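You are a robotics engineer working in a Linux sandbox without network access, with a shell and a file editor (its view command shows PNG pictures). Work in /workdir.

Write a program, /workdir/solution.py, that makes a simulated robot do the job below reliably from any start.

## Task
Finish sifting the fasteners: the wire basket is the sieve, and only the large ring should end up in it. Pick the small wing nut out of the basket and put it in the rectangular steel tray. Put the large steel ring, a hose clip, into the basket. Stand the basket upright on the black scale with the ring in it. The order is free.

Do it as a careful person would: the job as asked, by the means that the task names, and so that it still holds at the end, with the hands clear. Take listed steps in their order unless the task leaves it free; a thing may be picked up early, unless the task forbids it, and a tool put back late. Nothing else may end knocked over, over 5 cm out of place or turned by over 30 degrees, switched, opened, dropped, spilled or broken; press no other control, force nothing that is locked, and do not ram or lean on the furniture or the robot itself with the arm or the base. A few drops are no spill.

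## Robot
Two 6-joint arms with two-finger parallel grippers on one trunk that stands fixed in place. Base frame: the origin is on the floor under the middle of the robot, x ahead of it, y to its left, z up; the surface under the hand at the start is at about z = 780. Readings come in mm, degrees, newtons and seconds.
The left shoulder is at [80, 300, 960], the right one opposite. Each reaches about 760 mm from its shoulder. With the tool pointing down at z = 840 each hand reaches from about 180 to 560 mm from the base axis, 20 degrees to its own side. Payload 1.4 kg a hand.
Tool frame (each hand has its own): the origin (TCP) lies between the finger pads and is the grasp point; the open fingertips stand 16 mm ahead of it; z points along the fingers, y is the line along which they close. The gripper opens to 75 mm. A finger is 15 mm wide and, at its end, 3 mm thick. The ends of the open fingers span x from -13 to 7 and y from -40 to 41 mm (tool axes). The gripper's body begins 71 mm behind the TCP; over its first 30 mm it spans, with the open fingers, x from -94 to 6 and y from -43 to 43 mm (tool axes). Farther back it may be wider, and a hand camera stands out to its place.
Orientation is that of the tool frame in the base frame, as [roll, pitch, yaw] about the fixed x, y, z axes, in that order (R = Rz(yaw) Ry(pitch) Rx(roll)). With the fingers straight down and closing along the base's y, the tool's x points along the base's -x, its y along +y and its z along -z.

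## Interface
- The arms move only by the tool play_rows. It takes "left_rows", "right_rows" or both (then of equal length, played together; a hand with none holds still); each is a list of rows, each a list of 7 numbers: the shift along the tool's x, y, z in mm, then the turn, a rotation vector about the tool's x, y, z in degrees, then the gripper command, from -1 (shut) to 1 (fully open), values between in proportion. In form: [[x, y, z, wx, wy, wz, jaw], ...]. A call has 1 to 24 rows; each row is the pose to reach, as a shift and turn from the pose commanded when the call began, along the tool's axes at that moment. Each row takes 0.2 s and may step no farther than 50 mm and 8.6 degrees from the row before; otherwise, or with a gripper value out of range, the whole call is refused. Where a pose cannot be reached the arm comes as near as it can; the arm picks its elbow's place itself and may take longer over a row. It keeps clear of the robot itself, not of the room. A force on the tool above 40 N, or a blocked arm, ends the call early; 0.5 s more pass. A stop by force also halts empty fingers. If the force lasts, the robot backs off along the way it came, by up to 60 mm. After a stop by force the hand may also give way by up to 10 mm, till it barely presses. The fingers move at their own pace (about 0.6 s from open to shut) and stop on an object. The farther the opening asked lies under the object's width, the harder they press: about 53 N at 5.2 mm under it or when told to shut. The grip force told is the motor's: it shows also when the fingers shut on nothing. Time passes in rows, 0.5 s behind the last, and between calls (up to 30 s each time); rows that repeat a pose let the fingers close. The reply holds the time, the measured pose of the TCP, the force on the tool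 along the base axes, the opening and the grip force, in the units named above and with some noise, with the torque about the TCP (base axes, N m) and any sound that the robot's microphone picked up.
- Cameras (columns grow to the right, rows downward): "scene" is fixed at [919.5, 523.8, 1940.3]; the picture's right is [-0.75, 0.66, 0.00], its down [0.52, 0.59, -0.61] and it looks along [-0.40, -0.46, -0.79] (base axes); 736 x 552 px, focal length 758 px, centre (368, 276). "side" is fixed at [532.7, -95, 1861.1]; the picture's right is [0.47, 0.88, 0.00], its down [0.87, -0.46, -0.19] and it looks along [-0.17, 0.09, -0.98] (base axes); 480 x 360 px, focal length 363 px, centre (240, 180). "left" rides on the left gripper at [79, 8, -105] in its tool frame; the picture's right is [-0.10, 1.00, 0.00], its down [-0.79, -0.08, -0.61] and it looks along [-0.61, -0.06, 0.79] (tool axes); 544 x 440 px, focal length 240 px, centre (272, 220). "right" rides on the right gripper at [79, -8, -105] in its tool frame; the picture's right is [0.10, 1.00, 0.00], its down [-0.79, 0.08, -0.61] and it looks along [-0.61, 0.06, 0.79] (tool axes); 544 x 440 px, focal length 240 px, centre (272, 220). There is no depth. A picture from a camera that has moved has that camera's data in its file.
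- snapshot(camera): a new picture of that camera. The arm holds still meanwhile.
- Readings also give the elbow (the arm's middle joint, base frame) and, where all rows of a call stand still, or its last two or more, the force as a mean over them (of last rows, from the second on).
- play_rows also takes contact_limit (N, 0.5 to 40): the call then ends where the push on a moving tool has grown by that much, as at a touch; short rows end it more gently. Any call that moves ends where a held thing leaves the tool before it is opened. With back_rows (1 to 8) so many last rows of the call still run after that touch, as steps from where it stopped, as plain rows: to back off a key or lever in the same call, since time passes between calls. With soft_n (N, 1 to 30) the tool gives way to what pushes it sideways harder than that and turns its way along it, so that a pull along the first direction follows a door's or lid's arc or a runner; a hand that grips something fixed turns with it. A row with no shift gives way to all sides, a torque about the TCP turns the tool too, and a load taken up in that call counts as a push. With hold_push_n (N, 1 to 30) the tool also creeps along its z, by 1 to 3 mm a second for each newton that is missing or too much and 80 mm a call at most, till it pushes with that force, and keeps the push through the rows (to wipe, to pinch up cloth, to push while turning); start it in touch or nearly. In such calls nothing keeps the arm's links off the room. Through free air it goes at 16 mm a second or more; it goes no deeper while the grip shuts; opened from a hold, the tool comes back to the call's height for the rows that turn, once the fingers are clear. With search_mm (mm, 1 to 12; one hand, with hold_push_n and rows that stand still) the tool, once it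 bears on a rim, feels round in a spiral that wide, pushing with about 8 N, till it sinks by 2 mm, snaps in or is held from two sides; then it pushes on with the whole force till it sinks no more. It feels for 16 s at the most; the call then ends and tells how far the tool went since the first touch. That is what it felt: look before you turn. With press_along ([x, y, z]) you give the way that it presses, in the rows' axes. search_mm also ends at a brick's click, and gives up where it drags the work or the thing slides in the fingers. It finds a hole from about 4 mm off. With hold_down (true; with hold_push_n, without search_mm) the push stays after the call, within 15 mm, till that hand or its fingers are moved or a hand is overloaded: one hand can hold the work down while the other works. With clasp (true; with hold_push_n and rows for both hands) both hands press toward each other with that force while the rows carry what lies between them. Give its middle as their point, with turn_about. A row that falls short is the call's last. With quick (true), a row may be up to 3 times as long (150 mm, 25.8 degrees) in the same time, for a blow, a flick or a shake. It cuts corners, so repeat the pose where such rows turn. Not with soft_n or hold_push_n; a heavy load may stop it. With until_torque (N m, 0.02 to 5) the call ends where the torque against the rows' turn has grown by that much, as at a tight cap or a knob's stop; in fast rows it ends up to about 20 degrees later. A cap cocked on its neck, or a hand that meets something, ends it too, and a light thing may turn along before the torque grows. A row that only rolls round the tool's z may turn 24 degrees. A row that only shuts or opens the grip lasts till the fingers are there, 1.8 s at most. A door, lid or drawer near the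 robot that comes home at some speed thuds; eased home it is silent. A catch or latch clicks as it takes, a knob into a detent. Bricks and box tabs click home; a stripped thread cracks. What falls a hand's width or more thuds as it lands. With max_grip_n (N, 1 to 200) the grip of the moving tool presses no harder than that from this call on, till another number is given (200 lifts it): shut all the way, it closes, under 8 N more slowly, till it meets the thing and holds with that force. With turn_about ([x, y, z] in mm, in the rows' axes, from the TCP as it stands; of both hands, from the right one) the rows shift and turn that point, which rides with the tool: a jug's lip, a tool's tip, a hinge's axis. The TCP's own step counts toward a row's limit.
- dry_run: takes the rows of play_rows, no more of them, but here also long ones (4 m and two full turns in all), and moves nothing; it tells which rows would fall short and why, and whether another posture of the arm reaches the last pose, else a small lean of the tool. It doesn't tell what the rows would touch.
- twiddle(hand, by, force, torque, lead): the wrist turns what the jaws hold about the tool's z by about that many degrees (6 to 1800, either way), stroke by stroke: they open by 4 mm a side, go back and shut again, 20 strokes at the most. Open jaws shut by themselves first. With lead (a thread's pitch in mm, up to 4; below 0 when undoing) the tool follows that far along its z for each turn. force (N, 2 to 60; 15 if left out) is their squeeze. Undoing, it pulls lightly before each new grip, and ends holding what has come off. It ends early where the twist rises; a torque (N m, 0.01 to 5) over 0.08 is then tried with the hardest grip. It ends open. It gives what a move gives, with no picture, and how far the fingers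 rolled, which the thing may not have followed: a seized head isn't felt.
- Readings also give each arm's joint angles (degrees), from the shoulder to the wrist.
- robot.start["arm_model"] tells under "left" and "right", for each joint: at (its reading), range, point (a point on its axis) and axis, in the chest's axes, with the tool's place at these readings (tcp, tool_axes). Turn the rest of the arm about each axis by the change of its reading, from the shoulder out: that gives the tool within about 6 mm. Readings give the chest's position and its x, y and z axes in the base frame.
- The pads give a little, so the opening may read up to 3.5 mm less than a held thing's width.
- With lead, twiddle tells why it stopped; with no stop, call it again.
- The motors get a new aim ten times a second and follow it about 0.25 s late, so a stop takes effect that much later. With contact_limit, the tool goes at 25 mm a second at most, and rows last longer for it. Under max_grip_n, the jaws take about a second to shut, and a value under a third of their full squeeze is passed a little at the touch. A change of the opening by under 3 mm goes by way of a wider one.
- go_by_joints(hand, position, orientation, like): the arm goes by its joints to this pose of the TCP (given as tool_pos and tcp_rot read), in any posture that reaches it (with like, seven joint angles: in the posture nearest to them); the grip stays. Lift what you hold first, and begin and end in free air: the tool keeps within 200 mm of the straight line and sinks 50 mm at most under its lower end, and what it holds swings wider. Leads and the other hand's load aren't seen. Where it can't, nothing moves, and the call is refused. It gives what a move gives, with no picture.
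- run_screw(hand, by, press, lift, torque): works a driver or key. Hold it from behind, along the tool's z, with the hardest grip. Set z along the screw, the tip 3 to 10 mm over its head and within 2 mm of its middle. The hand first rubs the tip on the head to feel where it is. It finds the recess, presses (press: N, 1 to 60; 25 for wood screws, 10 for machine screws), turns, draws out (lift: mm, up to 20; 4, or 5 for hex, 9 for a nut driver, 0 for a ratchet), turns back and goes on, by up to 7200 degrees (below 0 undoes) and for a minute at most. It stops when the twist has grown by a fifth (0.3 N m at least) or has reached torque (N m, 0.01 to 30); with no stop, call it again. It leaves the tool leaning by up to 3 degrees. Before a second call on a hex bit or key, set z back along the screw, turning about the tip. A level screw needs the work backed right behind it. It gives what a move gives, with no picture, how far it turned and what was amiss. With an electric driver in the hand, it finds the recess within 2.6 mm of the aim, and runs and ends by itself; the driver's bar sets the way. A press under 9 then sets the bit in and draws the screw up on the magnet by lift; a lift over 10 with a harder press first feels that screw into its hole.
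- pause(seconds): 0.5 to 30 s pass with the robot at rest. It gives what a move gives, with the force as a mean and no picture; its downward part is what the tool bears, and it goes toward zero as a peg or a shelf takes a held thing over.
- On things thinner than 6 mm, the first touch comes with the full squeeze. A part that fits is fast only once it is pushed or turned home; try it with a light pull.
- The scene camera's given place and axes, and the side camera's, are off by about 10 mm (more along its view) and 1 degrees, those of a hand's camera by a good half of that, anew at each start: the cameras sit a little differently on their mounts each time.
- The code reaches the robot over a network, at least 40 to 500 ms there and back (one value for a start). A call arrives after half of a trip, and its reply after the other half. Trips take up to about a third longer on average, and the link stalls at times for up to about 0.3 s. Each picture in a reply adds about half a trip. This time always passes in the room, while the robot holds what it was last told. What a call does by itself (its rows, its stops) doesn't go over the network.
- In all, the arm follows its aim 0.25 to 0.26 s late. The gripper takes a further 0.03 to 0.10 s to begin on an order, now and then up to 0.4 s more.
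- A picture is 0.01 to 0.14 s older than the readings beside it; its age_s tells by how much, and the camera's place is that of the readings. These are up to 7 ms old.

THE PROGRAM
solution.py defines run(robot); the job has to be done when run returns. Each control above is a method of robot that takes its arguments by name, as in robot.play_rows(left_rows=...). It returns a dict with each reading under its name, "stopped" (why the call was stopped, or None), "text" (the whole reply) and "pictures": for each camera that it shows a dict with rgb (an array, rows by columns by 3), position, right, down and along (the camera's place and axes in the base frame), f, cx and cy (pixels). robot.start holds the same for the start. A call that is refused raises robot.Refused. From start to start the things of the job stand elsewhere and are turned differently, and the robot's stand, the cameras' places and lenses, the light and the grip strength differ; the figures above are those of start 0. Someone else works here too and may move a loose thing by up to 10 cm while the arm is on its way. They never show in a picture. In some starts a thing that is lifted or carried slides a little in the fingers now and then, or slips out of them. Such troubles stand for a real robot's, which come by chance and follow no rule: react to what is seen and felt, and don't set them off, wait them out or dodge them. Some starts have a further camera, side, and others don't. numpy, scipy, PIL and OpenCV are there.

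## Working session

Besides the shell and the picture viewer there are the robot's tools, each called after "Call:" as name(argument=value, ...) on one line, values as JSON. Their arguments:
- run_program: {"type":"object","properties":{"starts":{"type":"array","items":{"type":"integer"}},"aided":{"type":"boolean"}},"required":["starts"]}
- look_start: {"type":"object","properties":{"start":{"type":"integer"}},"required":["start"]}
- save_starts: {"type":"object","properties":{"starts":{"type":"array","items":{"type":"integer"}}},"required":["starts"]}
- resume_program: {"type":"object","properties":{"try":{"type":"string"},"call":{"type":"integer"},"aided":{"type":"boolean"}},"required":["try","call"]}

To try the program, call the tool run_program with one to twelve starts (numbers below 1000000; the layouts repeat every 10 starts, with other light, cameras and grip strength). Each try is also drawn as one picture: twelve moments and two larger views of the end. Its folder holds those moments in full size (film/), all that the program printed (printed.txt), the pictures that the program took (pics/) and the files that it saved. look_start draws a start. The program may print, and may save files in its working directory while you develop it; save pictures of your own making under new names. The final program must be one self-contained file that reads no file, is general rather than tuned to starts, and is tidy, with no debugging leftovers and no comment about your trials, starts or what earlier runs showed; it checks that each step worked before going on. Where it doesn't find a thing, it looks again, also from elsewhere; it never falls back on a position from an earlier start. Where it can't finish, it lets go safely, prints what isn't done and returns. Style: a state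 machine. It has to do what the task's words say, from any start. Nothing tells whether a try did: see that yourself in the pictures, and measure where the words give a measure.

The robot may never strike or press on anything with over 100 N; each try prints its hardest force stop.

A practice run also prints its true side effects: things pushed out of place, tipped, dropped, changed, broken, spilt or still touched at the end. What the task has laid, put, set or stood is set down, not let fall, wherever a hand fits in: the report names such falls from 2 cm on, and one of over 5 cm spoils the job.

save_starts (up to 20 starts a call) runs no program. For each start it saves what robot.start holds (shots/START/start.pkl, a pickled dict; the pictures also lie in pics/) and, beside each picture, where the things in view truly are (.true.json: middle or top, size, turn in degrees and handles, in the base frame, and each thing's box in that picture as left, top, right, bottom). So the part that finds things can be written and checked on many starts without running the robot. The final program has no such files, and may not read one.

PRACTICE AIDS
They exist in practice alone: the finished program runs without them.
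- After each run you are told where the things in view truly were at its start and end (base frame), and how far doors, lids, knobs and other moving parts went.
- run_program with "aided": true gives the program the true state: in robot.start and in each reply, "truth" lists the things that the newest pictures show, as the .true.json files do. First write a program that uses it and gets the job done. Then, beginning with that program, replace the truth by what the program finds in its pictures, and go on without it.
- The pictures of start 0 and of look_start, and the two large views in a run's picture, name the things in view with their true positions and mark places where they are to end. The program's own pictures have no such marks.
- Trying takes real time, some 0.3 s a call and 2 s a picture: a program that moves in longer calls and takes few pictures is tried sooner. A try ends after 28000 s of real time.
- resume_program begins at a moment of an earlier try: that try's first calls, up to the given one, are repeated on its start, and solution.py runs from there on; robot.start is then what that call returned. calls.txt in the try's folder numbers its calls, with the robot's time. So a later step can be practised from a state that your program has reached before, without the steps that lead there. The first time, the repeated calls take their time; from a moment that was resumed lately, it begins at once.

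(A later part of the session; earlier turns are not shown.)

Call:
run_program(starts=[40,41,42,43,44,45,46,47,48,49,50,51])

```text
start 40: the program ran to its end; ended at 183 s after 145 calls; force stops 0; side effects: none; picture: runs/029_start40/film.png
truly, at the start (base frame, mm): wing nut middle [450.0, -50.0, 798.0], turned -90.0 degrees; drain tray middle [501.0, -278.0, 791.0], turned 10.0 degrees; hose clip middle [322.0, -34.0, 786.0], turned -12.0 degrees; wire basket middle [450.0, -50.0, 811.0], turned -90.0 degrees; parts scale pan top [488.0, 170.0, 798.0], turned -90.0 degrees; parts scale tare button middle [384.0, 115.0, 799.0], slid to -0.0 (shut 0.0, open 2.0); parts scale middle [470.0, 170.0, 789.0], turned -90.0 degrees
truly, at the end (base frame, mm): wing nut middle [502.0, -282.0, 794.0], turned -86.0 degrees; drain tray middle [501.0, -278.0, 791.0], turned 10.0 degrees; hose clip middle [491.0, 167.0, 812.0], turned -24.0 degrees; wire basket middle [492.0, 170.0, 829.0], turned -90.0 degrees; parts scale pan top [488.0, 170.0, 798.0], turned -90.0 degrees; parts scale tare button middle [384.0, 115.0, 799.0], slid to -0.0 (shut 0.0, open 2.0); parts scale middle [470.0, 170.0, 789.0], turned -90.0 degrees; vice jaw middle [269.0, -790.0, 850.0], slid to 0.0 (shut 0.0, open 80.0); vice screw bar middle [195.0, -790.0, 826.0], turned to 0.0 degrees (shut 0.0, open 200.0)
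truly, parts that move: parts scale tare button slides from 0 (shut) to 2 (open) mm: -0 at the start, -0 to -0 on the way, -0 at the end; vice jaw slides from 0 (shut) to 80 (open) mm: 0 at the start, 0 to 0 on the way, 0 at the end; vice screw bar turns from 0 (shut) to 200 (open) degrees: 0 at the start, 0 to 0 on the way, 0 at the end
done: the wing nut in the tray
done: the ring in the basket
done: the basket upright on the scale

start 41: the program ran to its end; ended at 206 s after 150 calls; force stops 0; side effects: none; picture: runs/029_start41/film.png
truly, at the start (base frame, mm): wing nut middle [450.0, 0.0, 798.0], turned -90.0 degrees; drain tray middle [372.0, -209.0, 791.0], turned -175.0 degrees; hose clip middle [326.0, -25.0, 786.0], turned 17.0 degrees; wire basket middle [450.0, 0.0, 811.0], turned -90.0 degrees; parts scale pan top [488.0, 220.0, 798.0], turned -90.0 degrees; parts scale tare button middle [384.0, 165.0, 799.0], slid to -0.0 (shut 0.0, open 2.0); parts scale middle [470.0, 220.0, 789.0], turned -90.0 degrees
truly, at the end (base frame, mm): wing nut middle [373.0, -213.0, 794.0], turned -88.0 degrees; drain tray middle [372.0, -209.0, 791.0], turned -175.0 degrees; hose clip middle [496.0, 224.0, 812.0], turned 28.0 degrees; wire basket middle [489.0, 223.0, 829.0], turned -89.0 degrees; parts scale pan top [488.0, 220.0, 798.0], turned -90.0 degrees; parts scale tare button middle [384.0, 165.0, 799.0], slid to -0.0 (shut 0.0, open 2.0); parts scale middle [470.0, 220.0, 789.0], turned -90.0 degrees; vice screw bar middle [195.0, -740.0, 826.0], turned to 0.0 degrees (shut 0.0, open 200.0)
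truly, parts that move: parts scale tare button slides from 0 (shut) to 2 (open) mm: -0 at the start, -0 to -0 on the way, -0 at the end; vice screw bar turns from 0 (shut) to 200 (open) degrees: 0 at the start, 0 to 0 on the way, 0 at the end
done: the wing nut in the tray
done: the ring in the basket
done: the basket upright on the scale

start 42: the program ran to its end; ended at 200 s after 154 calls; force stops 0; side effects: none; picture: runs/029_start42/film.png
truly, at the start (base frame, mm): wing nut middle [400.0, 0.0, 798.0], turned -90.0 degrees; drain tray middle [333.0, -258.0, 791.0], turned -103.0 degrees; hose clip middle [255.0, -47.0, 786.0], turned -2.0 degrees; wire basket middle [400.0, 0.0, 811.0], turned -90.0 degrees; parts scale pan top [438.0, 220.0, 798.0], turned -90.0 degrees; parts scale tare button middle [334.0, 165.0, 799.0], slid to -0.0 (shut 0.0, open 2.0); parts scale middle [420.0, 220.0, 789.0], turned -90.0 degrees; sooty piston middle [645.0, 450.0, 819.0], turned -50.0 degrees
truly, at the end (base frame, mm): wing nut middle [332.0, -260.0, 794.0], turned -92.0 degrees; drain tray middle [333.0, -258.0, 791.0], turned -103.0 degrees; hose clip middle [441.0, 220.0, 812.0], turned -12.0 degrees; wire basket middle [440.0, 222.0, 829.0], turned -89.0 degrees; parts scale pan top [438.0, 220.0, 798.0], turned -90.0 degrees; parts scale tare button middle [334.0, 165.0, 799.0], slid to -0.0 (shut 0.0, open 2.0); parts scale middle [420.0, 220.0, 789.0], turned -90.0 degrees; vice jaw middle [219.0, -740.0, 850.0], slid to 0.0 (shut 0.0, open 80.0); vice screw bar middle [145.0, -740.0, 826.0], turned to 0.0 degrees (shut 0.0, open 200.0); sooty piston middle [645.0, 450.0, 819.0], turned -50.0 degrees
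truly, parts that move: parts scale tare button slides from 0 (shut) to 2 (open) mm: -0 at the start, -0 to -0 on the way, -0 at the end; vice jaw slides from 0 (shut) to 80 (open) mm: 0 at the start, 0 to 0 on the way, 0 at the end; vice screw bar turns from 0 (shut) to 200 (open) degrees: 0 at the start, 0 to 0 on the way, 0 at the end
grasp: the ring has moved
done: the wing nut in the tray
done: the ring in the basket
done: the basket upright on the scale

start 43: the program ran to its end; ended at 228 s after 154 calls; force stops 0; side effects: none; picture: runs/029_start43/film.png
truly, at the start (base frame, mm): wing nut middle [500.0, 50.0, 798.0], turned -90.0 degrees; drain tray middle [464.0, -224.0, 791.0], turned -166.0 degrees; hose clip middle [375.0, -16.0, 786.0], turned -85.0 degrees; wire basket middle [500.0, 50.0, 811.0], turned -90.0 degrees; parts scale pan top [538.0, 270.0, 798.0], turned -90.0 degrees; parts scale tare button middle [434.0, 215.0, 799.0], slid to -0.0 (shut 0.0, open 2.0); parts scale middle [520.0, 270.0, 789.0], turned -90.0 degrees; vice jaw middle [320.0, -690.0, 850.0], slid to 0.0 (shut 0.0, open 80.0); vice screw bar middle [245.0, -690.0, 826.0], turned to 0.0 degrees (shut 0.0, open 200.0); rag middle [708.0, -602.0, 783.0], its own corners [[597.0, -502.0, 783.0], [606.0, -706.0, 783.0], [811.0, -698.0, 783.0], [803.0, -494.0, 784.0]], 100% lying open
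truly, at the end (base frame, mm): wing nut middle [466.0, -227.0, 794.0], turned -90.0 degrees; drain tray middle [464.0, -224.0, 791.0], turned -167.0 degrees; hose clip middle [539.0, 269.0, 812.0], turned -92.0 degrees; wire basket middle [540.0, 270.0, 829.0], turned -89.0 degrees; parts scale pan top [538.0, 270.0, 798.0], turned -90.0 degrees; parts scale tare button middle [434.0, 215.0, 799.0], slid to -0.0 (shut 0.0, open 2.0); vice jaw middle [320.0, -690.0, 850.0], slid to 0.0 (shut 0.0, open 80.0); vice screw bar middle [245.0, -690.0, 826.0], turned to 0.0 degrees (shut 0.0, open 200.0); parts scale middle [520.0, 270.0, 789.0], turned -90.0 degrees
truly, parts that move: parts scale tare button slides from 0 (shut) to 2 (open) mm: -0 at the start, -0 to -0 on the way, -0 at the end; vice jaw slides from 0 (shut) to 80 (open) mm: 0 at the start, 0 to 0 on the way, 0 at the end; vice screw bar turns from 0 (shut) to 200 (open) degrees: 0 at the start, 0 to 0 on the way, 0 at the end
done: the wing nut in the tray
done: the ring in the basket
done: the basket upright on the scale

start 44: the program ran to its end; ended at 201 s after 150 calls; force stops 0; side effects: none; picture: runs/029_start44/film.png
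truly, at the start (base frame, mm): wing nut middle [450.0, -50.0, 798.0], turned -90.0 degrees; drain tray middle [493.0, -321.0, 791.0], turned 62.0 degrees; hose clip middle [294.0, 144.0, 786.0], turned -154.0 degrees; wire basket middle [450.0, -50.0, 811.0], turned -90.0 degrees; parts scale pan top [488.0, 170.0, 798.0], turned -90.0 degrees; parts scale tare button middle [384.0, 115.0, 799.0], slid to -0.0 (shut 0.0, open 2.0); parts scale middle [470.0, 170.0, 789.0], turned -90.0 degrees; sooty piston middle [695.0, 400.0, 819.0], turned -50.0 degrees
truly, at the end (base frame, mm): wing nut middle [491.0, -323.0, 794.0], turned -91.0 degrees; drain tray middle [493.0, -321.0, 791.0], turned 62.0 degrees; hose clip middle [494.0, 174.0, 812.0], turned 144.0 degrees; wire basket middle [489.0, 172.0, 829.0], turned -89.0 degrees; parts scale pan top [488.0, 170.0, 798.0], turned -90.0 degrees; parts scale tare button middle [384.0, 115.0, 799.0], slid to -0.0 (shut 0.0, open 2.0); parts scale middle [470.0, 170.0, 789.0], turned -90.0 degrees; vice jaw middle [269.0, -790.0, 850.0], slid to 0.0 (shut 0.0, open 80.0); vice screw bar middle [195.0, -790.0, 826.0], turned to 0.0 degrees (shut 0.0, open 200.0)
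truly, parts that move: parts scale tare button slides from 0 (shut) to 2 (open) mm: -0 at the start, -0 to -0 on the way, -0 at the end; vice jaw slides from 0 (shut) to 80 (open) mm: 0 at the start, 0 to 0 on the way, 0 at the end; vice screw bar turns from 0 (shut) to 200 (open) degrees: 0 at the start, 0 to 0 on the way, 0 at the end; top spares chest drawer slides from 0 (shut) to 315 (open) mm: 0 at the start, 0 to 0 on the way, 0 at the end
done: the wing nut in the tray
done: the ring in the basket
done: the basket upright on the scale

start 45: the program ran to its end; ended at 232 s after 143 calls; force stops 0; side effects: none; picture: runs/029_start45/film.png
truly, at the start (base frame, mm): wing nut middle [400.0, 0.0, 798.0], turned -90.0 degrees; drain tray middle [438.0, -259.0, 791.0], turned -97.0 degrees; hose clip middle [252.0, 161.0, 786.0], turned -22.0 degrees; wire basket middle [400.0, 0.0, 811.0], turned -90.0 degrees; parts scale pan top [438.0, 220.0, 798.0], turned -90.0 degrees; parts scale tare button middle [334.0, 165.0, 799.0], slid to -0.0 (shut 0.0, open 2.0); parts scale middle [420.0, 220.0, 789.0], turned -90.0 degrees; rusty flat bar middle [768.0, -240.0, 785.0], turned -152.0 degrees; pale bristled brush middle [793.0, -274.0, 841.0], turned 54.0 degrees; dark bristled brush middle [815.0, -401.0, 786.0], turned 163.0 degrees; rag middle [608.0, -652.0, 783.0], its own corners [[497.0, -552.0, 783.0], [506.0, -756.0, 783.0], [711.0, -748.0, 783.0], [703.0, -544.0, 784.0]], 100% lying open
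truly, at the end (base frame, mm): wing nut middle [437.0, -261.0, 794.0], turned -93.0 degrees; drain tray middle [438.0, -259.0, 791.0], turned -97.0 degrees; hose clip middle [446.0, 223.0, 812.0], turned 76.0 degrees; wire basket middle [439.0, 222.0, 829.0], turned -89.0 degrees; parts scale pan top [438.0, 220.0, 798.0], turned -90.0 degrees; parts scale tare button middle [334.0, 165.0, 799.0], slid to -0.0 (shut 0.0, open 2.0); parts scale middle [420.0, 220.0, 789.0], turned -90.0 degrees; vice jaw middle [220.0, -740.0, 850.0], slid to 0.0 (shut 0.0, open 80.0); vice screw bar middle [145.0, -740.0, 826.0], turned to 0.0 degrees (shut 0.0, open 200.0); sooty piston middle [645.0, 450.0, 819.0], turned -50.0 degrees
truly, parts that move: parts scale tare button slides from 0 (shut) to 2 (open) mm: -0 at the start, -0 to -0 on the way, -0 at the end; vice jaw slides from 0 (shut) to 80 (open) mm: 0 at the start, 0 to 0 on the way, 0 at the end; vice screw bar turns from 0 (shut) to 200 (open) degrees: 0 at the start, 0 to 0 on the way, 0 at the end; top spares chest drawer slides from 0 (shut) to 315 (open) mm: 0 at the start, 0 to 0 on the way, 0 at the end
done: the wing nut in the tray
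done: the ring in the basket
done: the basket upright on the scale

start 46: the program ran to its end; ended at 211 s after 144 calls; force stops 0; side effects: none; picture: runs/029_start46/film.png
truly, at the start (base frame, mm): wing nut middle [450.0, 0.0, 798.0], turned -90.0 degrees; drain tray middle [396.0, -302.0, 791.0], turned -95.0 degrees; hose clip middle [358.0, -64.0, 786.0], turned 84.0 degrees; wire basket middle [450.0, 0.0, 811.0], turned -90.0 degrees; parts scale pan top [488.0, 220.0, 798.0], turned -90.0 degrees; parts scale middle [470.0, 220.0, 789.0], turned -90.0 degrees; parts scale tare button middle [384.0, 165.0, 799.0], slid to -0.0 (shut 0.0, open 2.0); sooty piston middle [695.0, 450.0, 819.0], turned -50.0 degrees; top spares chest drawer middle [438.0, 470.0, 537.0], slid to 0.0 (shut 0.0, open 315.0); rusty flat bar middle [818.0, -240.0, 785.0], turned -152.0 degrees; rag middle [658.0, -652.0, 783.0], its own corners [[547.0, -552.0, 783.0], [556.0, -756.0, 783.0], [761.0, -748.0, 783.0], [753.0, -544.0, 784.0]], 100% lying open
truly, at the end (base frame, mm): wing nut middle [398.0, -307.0, 794.0], turned -90.0 degrees; drain tray middle [396.0, -302.0, 791.0], turned -95.0 degrees; hose clip middle [498.0, 224.0, 812.0], turned 76.0 degrees; wire basket middle [491.0, 223.0, 829.0], turned -89.0 degrees; parts scale pan top [488.0, 220.0, 798.0], turned -90.0 degrees; parts scale tare button middle [384.0, 165.0, 799.0], slid to -0.0 (shut 0.0, open 2.0); parts scale middle [470.0, 220.0, 789.0], turned -90.0 degrees; vice jaw middle [270.0, -740.0, 850.0], slid to 0.0 (shut 0.0, open 80.0); vice screw bar middle [195.0, -740.0, 826.0], turned to 0.0 degrees (shut 0.0, open 200.0)
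truly, parts that move: parts scale tare button slides from 0 (shut) to 2 (open) mm: -0 at the start, -0 to -0 on the way, -0 at the end; top spares chest drawer slides from 0 (shut) to 315 (open) mm: 0 at the start, 0 to 0 on the way, 0 at the end; vice jaw slides from 0 (shut) to 80 (open) mm: 0 at the start, 0 to 0 on the way, 0 at the end; vice screw bar turns from 0 (shut) to 200 (open) degrees: 0 at the start, 0 to 0 on the way, 0 at the end
done: the wing nut in the tray
done: the ring in the basket
done: the basket upright on the scale

start 47: the program ran to its end; ended at 205 s after 155 calls; force stops 0; side effects: none; picture: runs/029_start47/film.png
truly, at the start (base frame, mm): wing nut middle [450.0, -50.0, 798.0], turned -90.0 degrees; drain tray middle [520.0, -326.0, 791.0], turned 42.0 degrees; hose clip middle [299.0, 51.0, 786.0], turned 37.0 degrees; wire basket middle [450.0, -50.0, 811.0], turned -90.0 degrees; parts scale pan top [488.0, 170.0, 798.0], turned -90.0 degrees; parts scale middle [470.0, 170.0, 789.0], turned -90.0 degrees; parts scale tare button middle [384.0, 115.0, 799.0], slid to -0.0 (shut 0.0, open 2.0); sooty piston middle [695.0, 400.0, 819.0], turned -50.0 degrees; gudgeon pin middle [690.0, 460.0, 805.0], turned -90.0 degrees; top spares chest drawer middle [438.0, 420.0, 537.0], slid to 0.0 (shut 0.0, open 315.0)
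truly, at the end (base frame, mm): wing nut middle [516.0, -328.0, 794.0], turned -107.0 degrees; drain tray middle [520.0, -326.0, 791.0], turned 42.0 degrees; hose clip middle [497.0, 171.0, 812.0], turned 93.0 degrees; wire basket middle [489.0, 172.0, 829.0], turned -89.0 degrees; parts scale pan top [488.0, 170.0, 798.0], turned -90.0 degrees; parts scale tare button middle [384.0, 115.0, 799.0], slid to -0.0 (shut 0.0, open 2.0); parts scale middle [470.0, 170.0, 789.0], turned -90.0 degrees; vice jaw middle [269.0, -790.0, 850.0], slid to 0.0 (shut 0.0, open 80.0); vice screw bar middle [195.0, -790.0, 826.0], turned to 0.0 degrees (shut 0.0, open 200.0)
truly, parts that move: parts scale tare button slides from 0 (shut) to 2 (open) mm: -0 at the start, -0 to -0 on the way, -0 at the end; top spares chest drawer slides from 0 (shut) to 315 (open) mm: 0 at the start, 0 to 0 on the way, 0 at the end; vice jaw slides from 0 (shut) to 80 (open) mm: 0 at the start, 0 to 0 on the way, 0 at the end; vice screw bar turns from 0 (shut) to 200 (open) degrees: 0 at the start, 0 to 0 on the way, 0 at the end
done: the wing nut in the tray
done: the ring in the basket
done: the basket upright on the scale

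start 48: the program ran to its end; ended at 186 s after 146 calls; force stops 0; side effects: none; picture: runs/029_start48/film.png
truly, at the start (base frame, mm): wing nut middle [500.0, -50.0, 798.0], turned -90.0 degrees; drain tray middle [442.0, -304.0, 791.0], turned -1.0 degrees; hose clip middle [391.0, -117.0, 786.0], turned 132.0 degrees; wire basket middle [500.0, -50.0, 811.0], turned -90.0 degrees; parts scale pan top [538.0, 170.0, 798.0], turned -90.0 degrees; parts scale tare button middle [434.0, 115.0, 799.0], slid to -0.0 (shut 0.0, open 2.0); parts scale middle [520.0, 170.0, 789.0], turned -90.0 degrees
truly, at the end (base frame, mm): wing nut middle [438.0, -307.0, 794.0], turned -88.0 degrees; drain tray middle [442.0, -304.0, 791.0], turned -1.0 degrees; hose clip middle [546.0, 171.0, 812.0], turned 120.0 degrees; wire basket middle [540.0, 170.0, 829.0], turned -90.0 degrees; parts scale pan top [538.0, 170.0, 798.0], turned -90.0 degrees; parts scale tare button middle [434.0, 115.0, 799.0], slid to -0.0 (shut 0.0, open 2.0); parts scale middle [520.0, 170.0, 789.0], turned -90.0 degrees; vice jaw middle [319.0, -790.0, 850.0], slid to 0.0 (shut 0.0, open 80.0); vice screw bar middle [245.0, -790.0, 826.0], turned to 0.0 degrees (shut 0.0, open 200.0)
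truly, parts that move: parts scale tare button slides from 0 (shut) to 2 (open) mm: -0 at the start, -0 to -0 on the way, -0 at the end; vice jaw slides from 0 (shut) to 80 (open) mm: 0 at the start, 0 to 0 on the way, 0 at the end; vice screw bar turns from 0 (shut) to 200 (open) degrees: 0 at the start, 0 to 0 on the way, 0 at the end
done: the wing nut in the tray
done: the ring in the basket
done: the basket upright on the scale

start 49: the program ran to its end; ended at 184 s after 148 calls; force stops 0; side effects: none; picture: runs/029_start49/film.png
truly, at the start (base frame, mm): wing nut middle [500.0, -50.0, 798.0], turned -90.0 degrees; drain tray middle [454.0, -299.0, 791.0], turned 89.0 degrees; hose clip middle [381.0, -92.0, 786.0], turned -75.0 degrees; wire basket middle [500.0, -50.0, 811.0], turned -90.0 degrees; parts scale pan top [538.0, 170.0, 798.0], turned -90.0 degrees; parts scale middle [520.0, 170.0, 789.0], turned -90.0 degrees; parts scale tare button middle [434.0, 115.0, 799.0], slid to -0.0 (shut 0.0, open 2.0); sooty piston middle [745.0, 400.0, 819.0], turned -50.0 degrees; top spares chest drawer middle [488.0, 420.0, 537.0], slid to 0.0 (shut 0.0, open 315.0); gudgeon pin middle [740.0, 460.0, 805.0], turned -90.0 degrees
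truly, at the end (base frame, mm): wing nut middle [452.0, -301.0, 794.0], turned -104.0 degrees; drain tray middle [454.0, -299.0, 791.0], turned 89.0 degrees; hose clip middle [542.0, 167.0, 812.0], turned -95.0 degrees; wire basket middle [541.0, 168.0, 829.0], turned -91.0 degrees; parts scale pan top [538.0, 170.0, 798.0], turned -90.0 degrees; parts scale tare button middle [434.0, 115.0, 799.0], slid to -0.0 (shut 0.0, open 2.0); parts scale middle [520.0, 170.0, 789.0], turned -90.0 degrees; vice jaw middle [319.0, -790.0, 850.0], slid to 0.0 (shut 0.0, open 80.0); vice screw bar middle [245.0, -790.0, 826.0], turned to 0.0 degrees (shut 0.0, open 200.0)
truly, parts that move: parts scale tare button slides from 0 (shut) to 2 (open) mm: -0 at the start, -0 to -0 on the way, -0 at the end; top spares chest drawer slides from 0 (shut) to 315 (open) mm: 0 at the start, 0 to 0 on the way, 0 at the end; vice jaw slides from 0 (shut) to 80 (open) mm: 0 at the start, 0 to 0 on the way, 0 at the end; vice screw bar turns from 0 (shut) to 200 (open) degrees: 0 at the start, 0 to 0 on the way, 0 at the end
done: the wing nut in the tray
done: the ring in the basket
done: the basket upright on the scale

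start 50: the program ran to its end; ended at 193 s after 139 calls; force stops 0; side effects: none; picture: runs/029_start50/film.png
truly, at the start (base frame, mm): wing nut middle [450.0, -50.0, 798.0], turned -90.0 degrees; drain tray middle [501.0, -278.0, 791.0], turned 10.0 degrees; hose clip middle [322.0, -34.0, 786.0], turned -12.0 degrees; wire basket middle [450.0, -50.0, 811.0], turned -90.0 degrees; parts scale pan top [488.0, 170.0, 798.0], turned -90.0 degrees; parts scale tare button middle [384.0, 115.0, 799.0], slid to -0.0 (shut 0.0, open 2.0); parts scale middle [470.0, 170.0, 789.0], turned -90.0 degrees
truly, at the end (base frame, mm): wing nut middle [499.0, -282.0, 794.0], turned -103.0 degrees; drain tray middle [501.0, -278.0, 791.0], turned 10.0 degrees; hose clip middle [492.0, 170.0, 811.0], turned 0.0 degrees; wire basket middle [490.0, 170.0, 829.0], turned -90.0 degrees; parts scale pan top [488.0, 170.0, 798.0], turned -90.0 degrees; parts scale tare button middle [384.0, 115.0, 799.0], slid to -0.0 (shut 0.0, open 2.0); parts scale middle [470.0, 170.0, 789.0], turned -90.0 degrees; vice jaw middle [269.0, -790.0, 850.0], slid to 0.0 (shut 0.0, open 80.0); vice screw bar middle [195.0, -790.0, 826.0], turned to 0.0 degrees (shut 0.0, open 200.0)
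truly, parts that move: parts scale tare button slides from 0 (shut) to 2 (open) mm: -0 at the start, -0 to -0 on the way, -0 at the end; vice jaw slides from 0 (shut) to 80 (open) mm: 0 at the start, 0 to 0 on the way, 0 at the end; vice screw bar turns from 0 (shut) to 200 (open) degrees: 0 at the start, 0 to 0 on the way, 0 at the end
done: the wing nut in the tray
done: the ring in the basket
done: the basket upright on the scale

start 51: the program ran to its end; ended at 219 s after 170 calls; force stops 0; side effects: none; picture: runs/029_start51/film.png
truly, at the start (base frame, mm): wing nut middle [450.0, 0.0, 798.0], turned -90.0 degrees; drain tray middle [372.0, -209.0, 791.0], turned -174.0 degrees; hose clip middle [326.0, -25.0, 786.0], turned 17.0 degrees; wire basket middle [450.0, 0.0, 811.0], turned -90.0 degrees; parts scale pan top [488.0, 220.0, 798.0], turned -90.0 degrees; parts scale middle [470.0, 220.0, 789.0], turned -90.0 degrees; parts scale tare button middle [384.0, 165.0, 799.0], slid to -0.0 (shut 0.0, open 2.0); rusty flat bar middle [818.0, -240.0, 785.0], turned -152.0 degrees; rag middle [658.0, -652.0, 783.0], its own corners [[547.0, -552.0, 783.0], [556.0, -756.0, 783.0], [761.0, -748.0, 783.0], [753.0, -544.0, 784.0]], 100% lying open
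truly, at the end (base frame, mm): wing nut middle [374.0, -213.0, 794.0], turned -89.0 degrees; drain tray middle [372.0, -209.0, 791.0], turned -175.0 degrees; hose clip middle [497.0, 217.0, 812.0], turned 59.0 degrees; wire basket middle [490.0, 223.0, 829.0], turned -89.0 degrees; parts scale pan top [488.0, 220.0, 798.0], turned -90.0 degrees; parts scale tare button middle [384.0, 165.0, 799.0], slid to -0.0 (shut 0.0, open 2.0); parts scale middle [470.0, 220.0, 789.0], turned -90.0 degrees
truly, parts that move: parts scale tare button slides from 0 (shut) to 2 (open) mm: -0 at the start, -0 to -0 on the way, -0 at the end; vice jaw slides from 0 (shut) to 80 (open) mm: 0 at the start, 0 to 0 on the way, 0 at the end
grasp: the fingers missed the ring
done: the wing nut in the tray
done: the ring in the basket
done: the basket upright on the scale
```

```bash
cd /workdir && ls runs | tail -15 && cmp solution.py bak/final_029.py && echo same && wc solution.py && cat runs/029_start42/printed.txt && echo ------- && cat runs/029_start51/printed.txt
```

```text
028_start19
028_start29
028_start8
029_start40
029_start41
029_start42
029_start43
029_start44
029_start45
029_start46
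029_start47
029_start48
029_start49
029_start50
029_start51
same
 1432  7794 63013 solution.py
grasp: the ring has moved
done: the wing nut in the tray
done: the ring in the basket
done: the basket upright on the scale
-------
grasp: the fingers missed the ring
done: the wing nut in the tray
done: the ring in the basket
done: the basket upright on the scale
```

View /workdir/runs/029_start51/film.png

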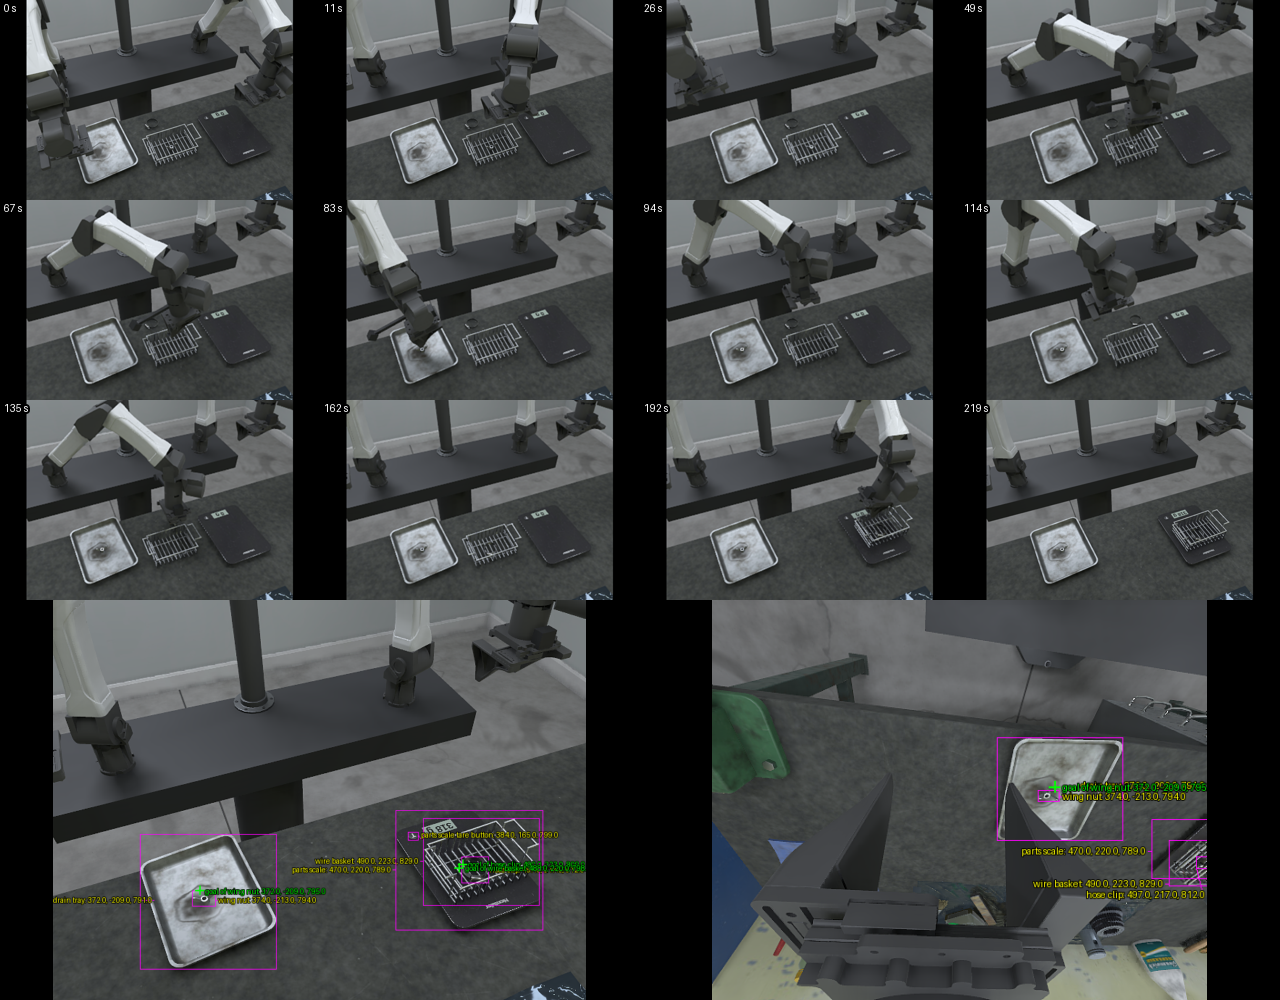

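View /workdir/runs/029_start42/film.png

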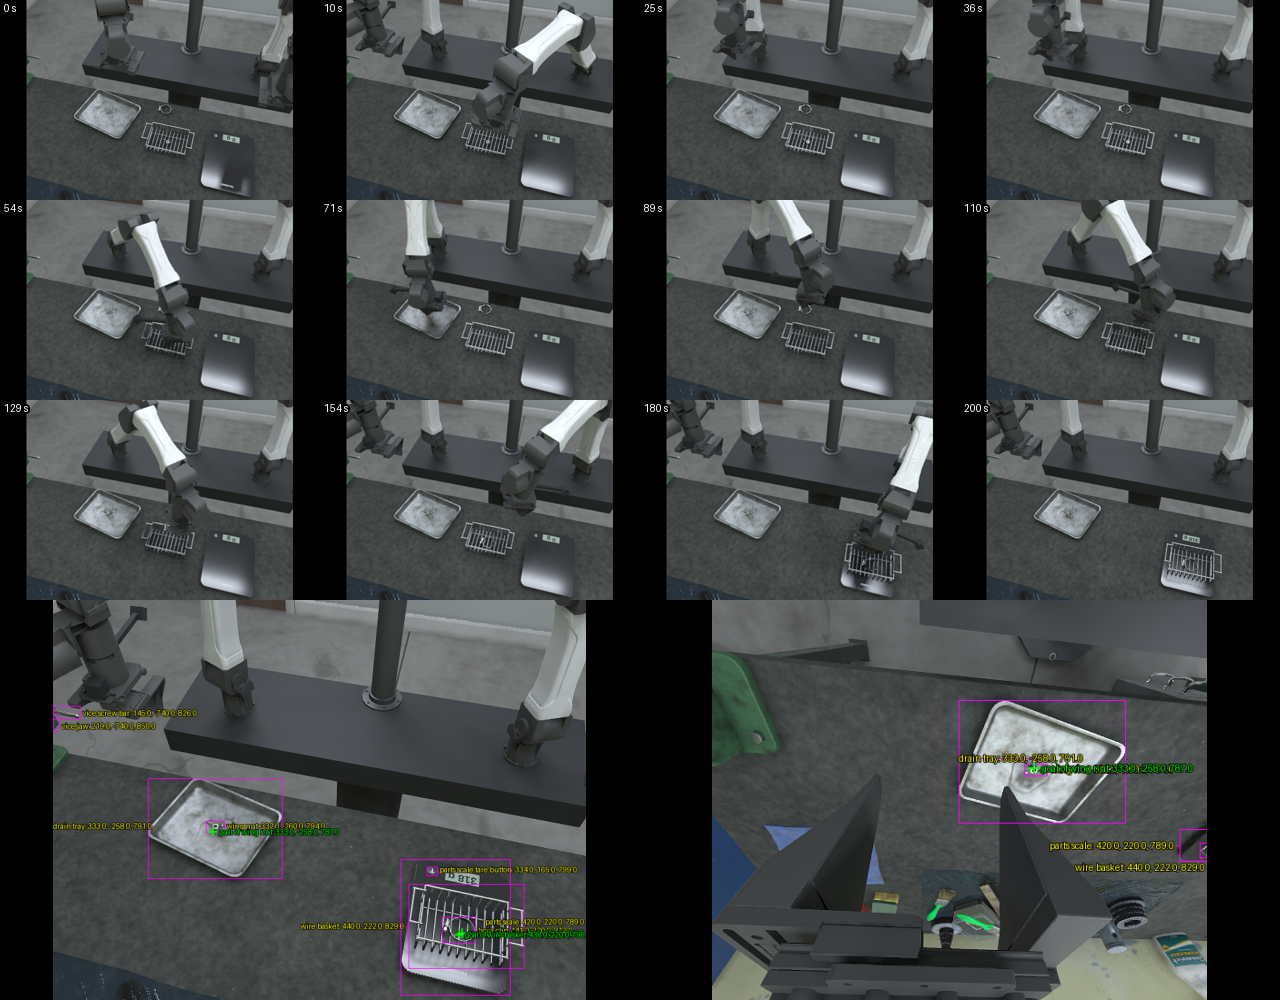

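```bash
cd /workdir && grep -nE "open\(|pickle|imwrite|truth|np\.save|np\.load|import " solution.py; echo ----; grep -niE "trial|start [0-9]|debug|todo|earlier run" solution.py; echo ----; sed -n 1,60p solution.py; echo ...; tail -n 330 solution.py
```

```text
15:import functools
16:import itertools
17:from collections import Counter, namedtuple
19:import cv2
20:import numpy as np
21:from numpy.lib.stride_tricks import sliding_window_view
22:from scipy import ndimage
23:from scipy.spatial.transform import Rotation
----
----
"""Sift the fasteners: wing nut into the tray, ring into the basket, basket onto the scale.

A state machine (Sifter) takes each of the three transfers through the same states:

    survey -> inspect -> approach -> grasp -> lift -> carry -> set_down -> inspect

When inspect sees that a transfer is done, next_job picks another, and withdraw parks the arms
once all three have been seen done since the last grasp. A step that fails leads to recover,
which lets go safely and has the things looked for afresh.

Things are found by fitting their outlines to the pictures. The fixed cameras only suggest where
to look; every grasp and placement goes by the camera of the hand that makes it.
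"""

import functools
import itertools
from collections import Counter, namedtuple

import cv2
import numpy as np
from numpy.lib.stride_tricks import sliding_window_view
from scipy import ndimage
from scipy.spatial.transform import Rotation

# ---------------------------------------------------------------- geometry
# Lengths are in mm and angles in degrees; a pose is a 4 x 4 matrix.

BENCH = 780.0
WORK_AREA = ((140, -560), (700, 500))
UP = np.array([0.0, 0.0, 1.0])
inv = np.linalg.inv
norm = np.linalg.norm


def rot(axes, angles):
    return Rotation.from_euler(axes, angles, degrees=True).as_matrix()


def turn(vector):
    return Rotation.from_rotvec(vector, degrees=True).as_matrix()


def turn_of(pose):
    return Rotation.from_matrix(pose[:3, :3]).as_rotvec(degrees=True)


def frame(axes=None, origin=(0, 0, 0)):
    pose = np.eye(4)
    if axes is not None:
        pose[:3, :3] = axes
    pose[:3, 3] = origin
    return pose


def apply(pose, points):
    return np.asarray(points, float) @ pose[:3, :3].T + pose[:3, 3]


def shifted(pose, by):
    return frame(pose[:3, :3], pose[:3, 3] + by)
...
                      for heading in (0, *range(75, 286, 15)) for opening in (32, 25)]
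        if tilt > LEVEL:
            holds += [Option(8 + 0.3 * abs(swing), frame(rot("z", 90 + swing), (0, 0, 7)), 68)
                      for swing in (0, -12, 12)]
        if abs(tilt - 90) < 20:
            holds += [Option(0.4 * abs(swing), frame(rot("z", swing), (0, 0, 24)), 38)
                      for swing in range(-30, 31, 15)]
        return holds

    def misfit(self, part):
        """A ring on its edge must stand across the wires, or it drops between them."""
        return 40 * part[0, 2] ** 2


class BasketJob:
    """Take the basket by the middle of a long wall and stand it on the scale's pan."""

    thing, target, aim = "basket", "scale", "the basket upright on the scale"
    hover, first_lift, carry_hover = 60, 42, 24
    widths, release, leeway, squeeze = (1, 9), 30, 10, 200

    def grip(self, arm, world):
        """The fingers go down square to the wall, or lean across it where that gains reach."""
        options = []
        for wall, end, pitch in itertools.product((-47.6, 47.6), (0, 180), range(0, 41, 5)):
            base = frame(rot("z", end), (0, wall, BASKET_RIM - 26))
            hold = base @ posture(pitch, 0, self.release)
            pose = world["basket"] @ hold
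            cost = (0.5 * abs(pitch - 20) + 0.02 * norm(pose[:3, 3] - shoulder(arm.side))
                    + self.place(arm, world, pose, inv(hold)).cost)
            for lean in (0, 5, 10, 15):
                axes = turn(-np.sign(wall) * lean * world["basket"][:3, 0]) @ pose[:3, :3]
                options.append(Option(cost + 6 * lean, frame(axes, pose[:3, 3]),
                                      self.release + lean))
        return choose(arm, options, world.boxes(), self.hover, astride=True)

    def settled(self, held):
        """The pads turn the wall square to themselves."""
        normal = held[:3, 1] * np.sign(held[1, 1])
        return frame(turn(np.degrees(np.cross(normal, (0, 1, 0))))) @ held

    def place(self, arm, world, taken, held):
        options = []
        for yaw in range(0, 360, 15):
            pose = levelled(world["scale"]) @ frame(rot("z", yaw), PAN_CENTRE) @ inv(held)
            cost = 0.6 * abs((yaw + 45) % 90 - 45) + 0.3 * angle_between(pose, taken)
            options.append(Option(cost, pose, self.release))
        return choose(arm, options, ROBOT_BODY, self.first_lift)

    def done(self, world):
        basket = inv(world["scale"]) @ world["basket"]
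        return tilt_of(basket) < 5 and (abs(basket[:3, 3] - PAN_CENTRE) < 18).all()


# ---------------------------------------------------------------- the state machine

MAX_TRIES = 7
SWEEP = [np.array([x, y, BENCH]) for x in (300, 420, 540) for y in (-380, -190, 0, 190, 380)]
HOLDERS = {"nut": ("basket", "basket", "tray"), "ring": ("basket",)}
VANTAGES = ((0, 0, 15), (-110, 0, 15), (-20, -100, 15), (-20, 100, 15))


class Sifter:
    """Each state is a method that returns the next state."""

    def __init__(self, robot):
        self.robot = robot
        self.arms = {side: Arm(robot, side) for side in SIGN}
        self.arm = self.arms["left"]
        self.world = World()
        self.jobs = [NutJob(), RingJob(), BasketJob()]
        self.rota = itertools.cycle(self.jobs)
        self.job = next(self.rota)
        self.to_survey = ["scale", "tray", "ring"]
        self.tries = Counter()
        self.stuck = 0
        self.confirmed, self.abandoned, self.fallen = set(), set(), set()
        self.plan = self.taken = self.held = None

    def run(self):
        state = self.survey
        while state:
            try:
                state = state()
            except (Setback, self.robot.Refused) as setback:
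                print(f"{state.__name__}: {setback}")
                self.tries[self.job] += 1
                self.stuck = self.stuck + 1 if state in (self.recover, self.withdraw) else 0
                state = self.recover if self.stuck < 4 else None
        for job in self.jobs:
            print("done:" if job in self.confirmed else "NOT done:", job.aim)

    # ---- looking

    def fixed_pictures(self):
        return [self.robot.snapshot(camera=camera)["pictures"][camera]
                for camera in ("scene", "side") if camera in self.robot.start["pictures"]]

    def use(self, arm):
        """Bring this arm into play; the other keeps out of its way."""
        for other in self.arms.values():
            if other is not arm:
                other.park()
        self.arm = arm
        if not arm.calibrated:
            self.calibrate(arm)

    def calibrate(self, arm):
        """Learn the errors of an arm's readings from the basket, till two looks in a row agree."""
        known = self.world.get("basket")
        for looks, distance in enumerate((330, 260, 300, 260, 300)):
            view = self.locate("basket", arm, distance)
            if view is None:
                raise Setback(f"the {arm.side} hand's camera does not find the basket")
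            seen = self.world["basket"]
            if known is None or gap(known, seen) > 60 or angle_between(known, seen) > 12:
                known = raised(levelled(seen), BENCH - seen[2, 3])
            elif tilt_of(known) < 2.5 and abs(known[2, 3] - BENCH) < 8:
                known = raised(levelled(known), BENCH - known[2, 3])
            arm.learn(seen, known)
            self.world.move("basket", arm.pose @ arm.mount @ inv(view.pose) @ seen)
            if looks and angle_between(seen, known) < 1.2 and abs((seen - known)[2, 3]) < 3:
                break
        arm.calibrated = True

    def likely_spots(self, name):
        """Where to look for a thing: its last place, what the fixed cameras suggest, all over."""
        last = self.world.get(name, self.world.get("basket", frame(origin=SWEEP[7])))[:3, 3]
        if name in self.world:
            yield from [last] * len(VANTAGES)
        hints = self.world.guesses(self.fixed_pictures(), name) if name in SHAPES else []
        hints += [self.world[holder] for holder in HOLDERS.get(name, ()) if holder in self.world]
        yield from (pose[:3, 3] for pose in hints * 2)
        yield from sorted(SWEEP, key=lambda spot: norm(spot - last))[:9]

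    def locate(self, name, arm=None, distance=340):
        """Find a thing with a hand's camera and return the view that shows it, if any does."""
        distance = {"nut": 220, "ring": 250}.get(name, distance)
        for spot, offset in zip(self.likely_spots(name), itertools.cycle(VANTAGES)):
            if arm is None:
                across = spot[1] * SIGN[self.arm.side] < -110
                self.use(self.arms["left" if spot[1] > 0 else "right"] if across else self.arm)
            pose = viewpoint(self.arm, spot + offset, distance)
            if pose is None:
                continue
            if self.arm.lag(self.arm.as_read(pose)) > 25:
                self.arm.travel(pose)
            view = self.arm.view()
            if name in ("nut", "ring"):
                self.refresh(view, spot, name)
            if self.world.update_from(view, name, spot, 100 if name == "nut" else 130):
                return view
        print(f"the {name} is nowhere to be seen")
        return None

    def refresh(self, view, spot, but):
        """Update the large things that lie near a spot."""
        for name, half, _ in SURFACES:
            if name != but and self.world.over(name, half + 80, frame(origin=spot)):
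                self.world.update_from(view, name)

    def aim(self, name, plan_from, hover):
        """Hover over a planned pose, and plan anew till a look from there agrees with it."""
        arm = self.arm
        for looks in range(4):
            if looks and not self.sees(name) and name not in HOLDERS and self.tries[self.job] < 3:
                raise Setback(f"the {name} is not where it was")
            self.plan = plan_from()
            if self.plan.pose is None:
                raise Setback(f"the hand cannot get at the {name}")
            above = raised(self.plan.pose, hover)
            if looks and gap(above, arm.pose) < 18 and angle_between(above, arm.pose) < 25:
                break
            if self.held is None:
                arm.jaw = self.plan.opening
                arm.travel(above)
            else:
                arm.carry_to(above)

    def sees(self, name):
        view = self.arm.view()
        if self.held is not None and self.job.thing == "basket":
            self.world.move("basket", self.arm.pose @ self.held)
        self.refresh(view, self.world[name][:3, 3], name)
        return self.world.update_from(view, name, reach=30 if name == "nut" else 130)

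    def has_moved(self, name, leeway):
        was = self.world[name]
        return self.sees(name) and norm((self.world[name] - was)[:2, 3]) > leeway

    # ---- the grip

    def holding(self):
        return self.job.widths[0] < self.arm.opening < self.job.widths[1]

    def let_go(self):
        """Open and rise. A thing that has slipped out is yet to be set down, wherever it fell."""
        arm = self.arm
        if self.held is not None:
            pose = arm.pose @ self.held
            if self.holding():
                self.fallen.discard(self.job)
            else:
                self.fallen.add(self.job)
                pose[2, 3] = BENCH
            self.world.move(self.job.thing, pose)
            self.held = None
        if arm.jaw == 0:
            arm.release(self.job.release)
        arm.rise_to(BENCH + 105)
        arm.jaw = FULLY_OPEN

    # ---- states

    def survey(self):
        """Look once at everything that a hand must keep clear of."""
        self.use(self.arm)
        while self.to_survey:
            self.locate(self.to_survey.pop(0))
        return self.inspect

    def next_job(self):
        if len(self.confirmed | self.abandoned) == len(self.jobs):
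            return self.withdraw
        self.job = next(job for job in self.rota if job not in self.confirmed | self.abandoned)
        return self.inspect

    def inspect(self):
        """See where the job's thing and its target are, if possible in one picture."""
        job = self.job
        view = self.locate(job.thing)
        found = view and (self.world.update_from(view, job.target) or self.locate(job.target))
        self.tries[job] += 0 if found else 3
        spent = self.tries[job] >= MAX_TRIES
        if found and job.done(self.world) and (spent or job not in self.fallen):
            self.confirmed.add(job)
        elif spent:
            self.abandoned.add(job)
        elif found:
            return self.approach
        return self.next_job

    def approach(self):
        """Bring the handier arm over the thing; one that is hemmed in waits for the other jobs."""
        job = self.job
        costs = {arm: job.grip(arm, self.world).cost + 5 * (arm is not self.arm)
                 for arm in self.arms.values()}
        if min(costs.values()) == np.inf:
            print(f"neither hand can get at the {job.thing} for now")
            self.tries[job] += 2
            return self.next_job
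        self.use(min(costs, key=costs.get))
        self.aim(job.thing, lambda: job.grip(self.arm, self.world), job.hover)
        return self.grasp

    def grasp(self):
        """Go down, with a last look on the way, and feel that the fingers hold the thing."""
        job, arm = self.job, self.arm
        self.confirmed.clear()
        arm.lower(raised(self.plan.pose, 0.55 * job.hover), 6)
        if self.has_moved(job.thing, 8 + 5 * self.tries[job]):
            raise Setback(f"the {job.thing} has moved")
        if arm.lower(self.plan.pose) > 6:
            raise Setback("the fingers met something on their way down")
        arm.squeeze = job.squeeze
        arm.set_jaw(0)
        if not self.holding():
            raise Setback(f"the fingers missed the {job.thing}")
        self.taken = arm.pose
        self.held = job.settled(inv(self.taken) @ self.world[job.thing])
        return self.lift

    def lift(self):
        """Raise the thing a little; see how the basket hangs, or that it has stayed behind."""
        job, arm, world = self.job, self.arm, self.world
        stood = world["basket"]
        arm.rise_to(self.taken[2, 3] + job.first_lift, 4)
        if job.thing == "basket":
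            if self.sees("basket"):
                self.held = inv(arm.pose) @ world["basket"]
        elif world.over("basket", BASKET_HALF + 30, world[job.thing]):
            unseen = not self.sees("basket") and world.over("basket", BASKET_HALF, self.taken)
            change = inv(stood) @ world["basket"]
            if unseen or tilt_of(change) > 4 or change[2, 3] > 9:
                raise Setback(f"the {job.thing} is caught in the basket")
        return self.carry

    def carry(self):
        """Bring the thing over its place."""
        job = self.job
        self.aim(job.target, lambda: job.place(self.arm, self.world, self.taken, self.held),
                 job.carry_hover)
        if not self.holding():
            raise Setback(f"the {job.thing} has slipped")
        return self.set_down

    def set_down(self):
        """Lower the thing till its target bears it, and let go."""
        job = self.job
        self.tries[job] += 1
        for height, within in ((0.55 * job.carry_hover, 6), (-4, 1)):
            left = self.arm.lower(raised(self.plan.pose, height), within)
            if self.has_moved(job.target, job.leeway) and self.tries[job] < MAX_TRIES:
                return self.carry
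        if left > 22:
            raise Setback(f"the {job.thing} met something on its way down")
        self.let_go()
        return self.inspect

    def recover(self):
        """Put back what is still held, or failing that set it straight down; then start afresh."""
        job, arm = self.job, self.arm
        if self.held is not None and self.holding() and self.stuck < 2:
            rest = raised(arm.pose, (self.taken - arm.pose)[2, 3]) if self.stuck else self.taken
            if norm((arm.pose - rest)[:2, 3]) > 20:
                arm.carry_to(raised(rest, max(job.first_lift, job.carry_hover)))
            arm.lower(raised(rest, -4))
        self.let_go()
        if self.tries[job] > MAX_TRIES:
            self.abandoned.add(job)
            return self.next_job
        return self.survey

    def withdraw(self):
        for arm in self.arms.values():
            arm.park()


def run(robot):
    Sifter(robot).run()
```

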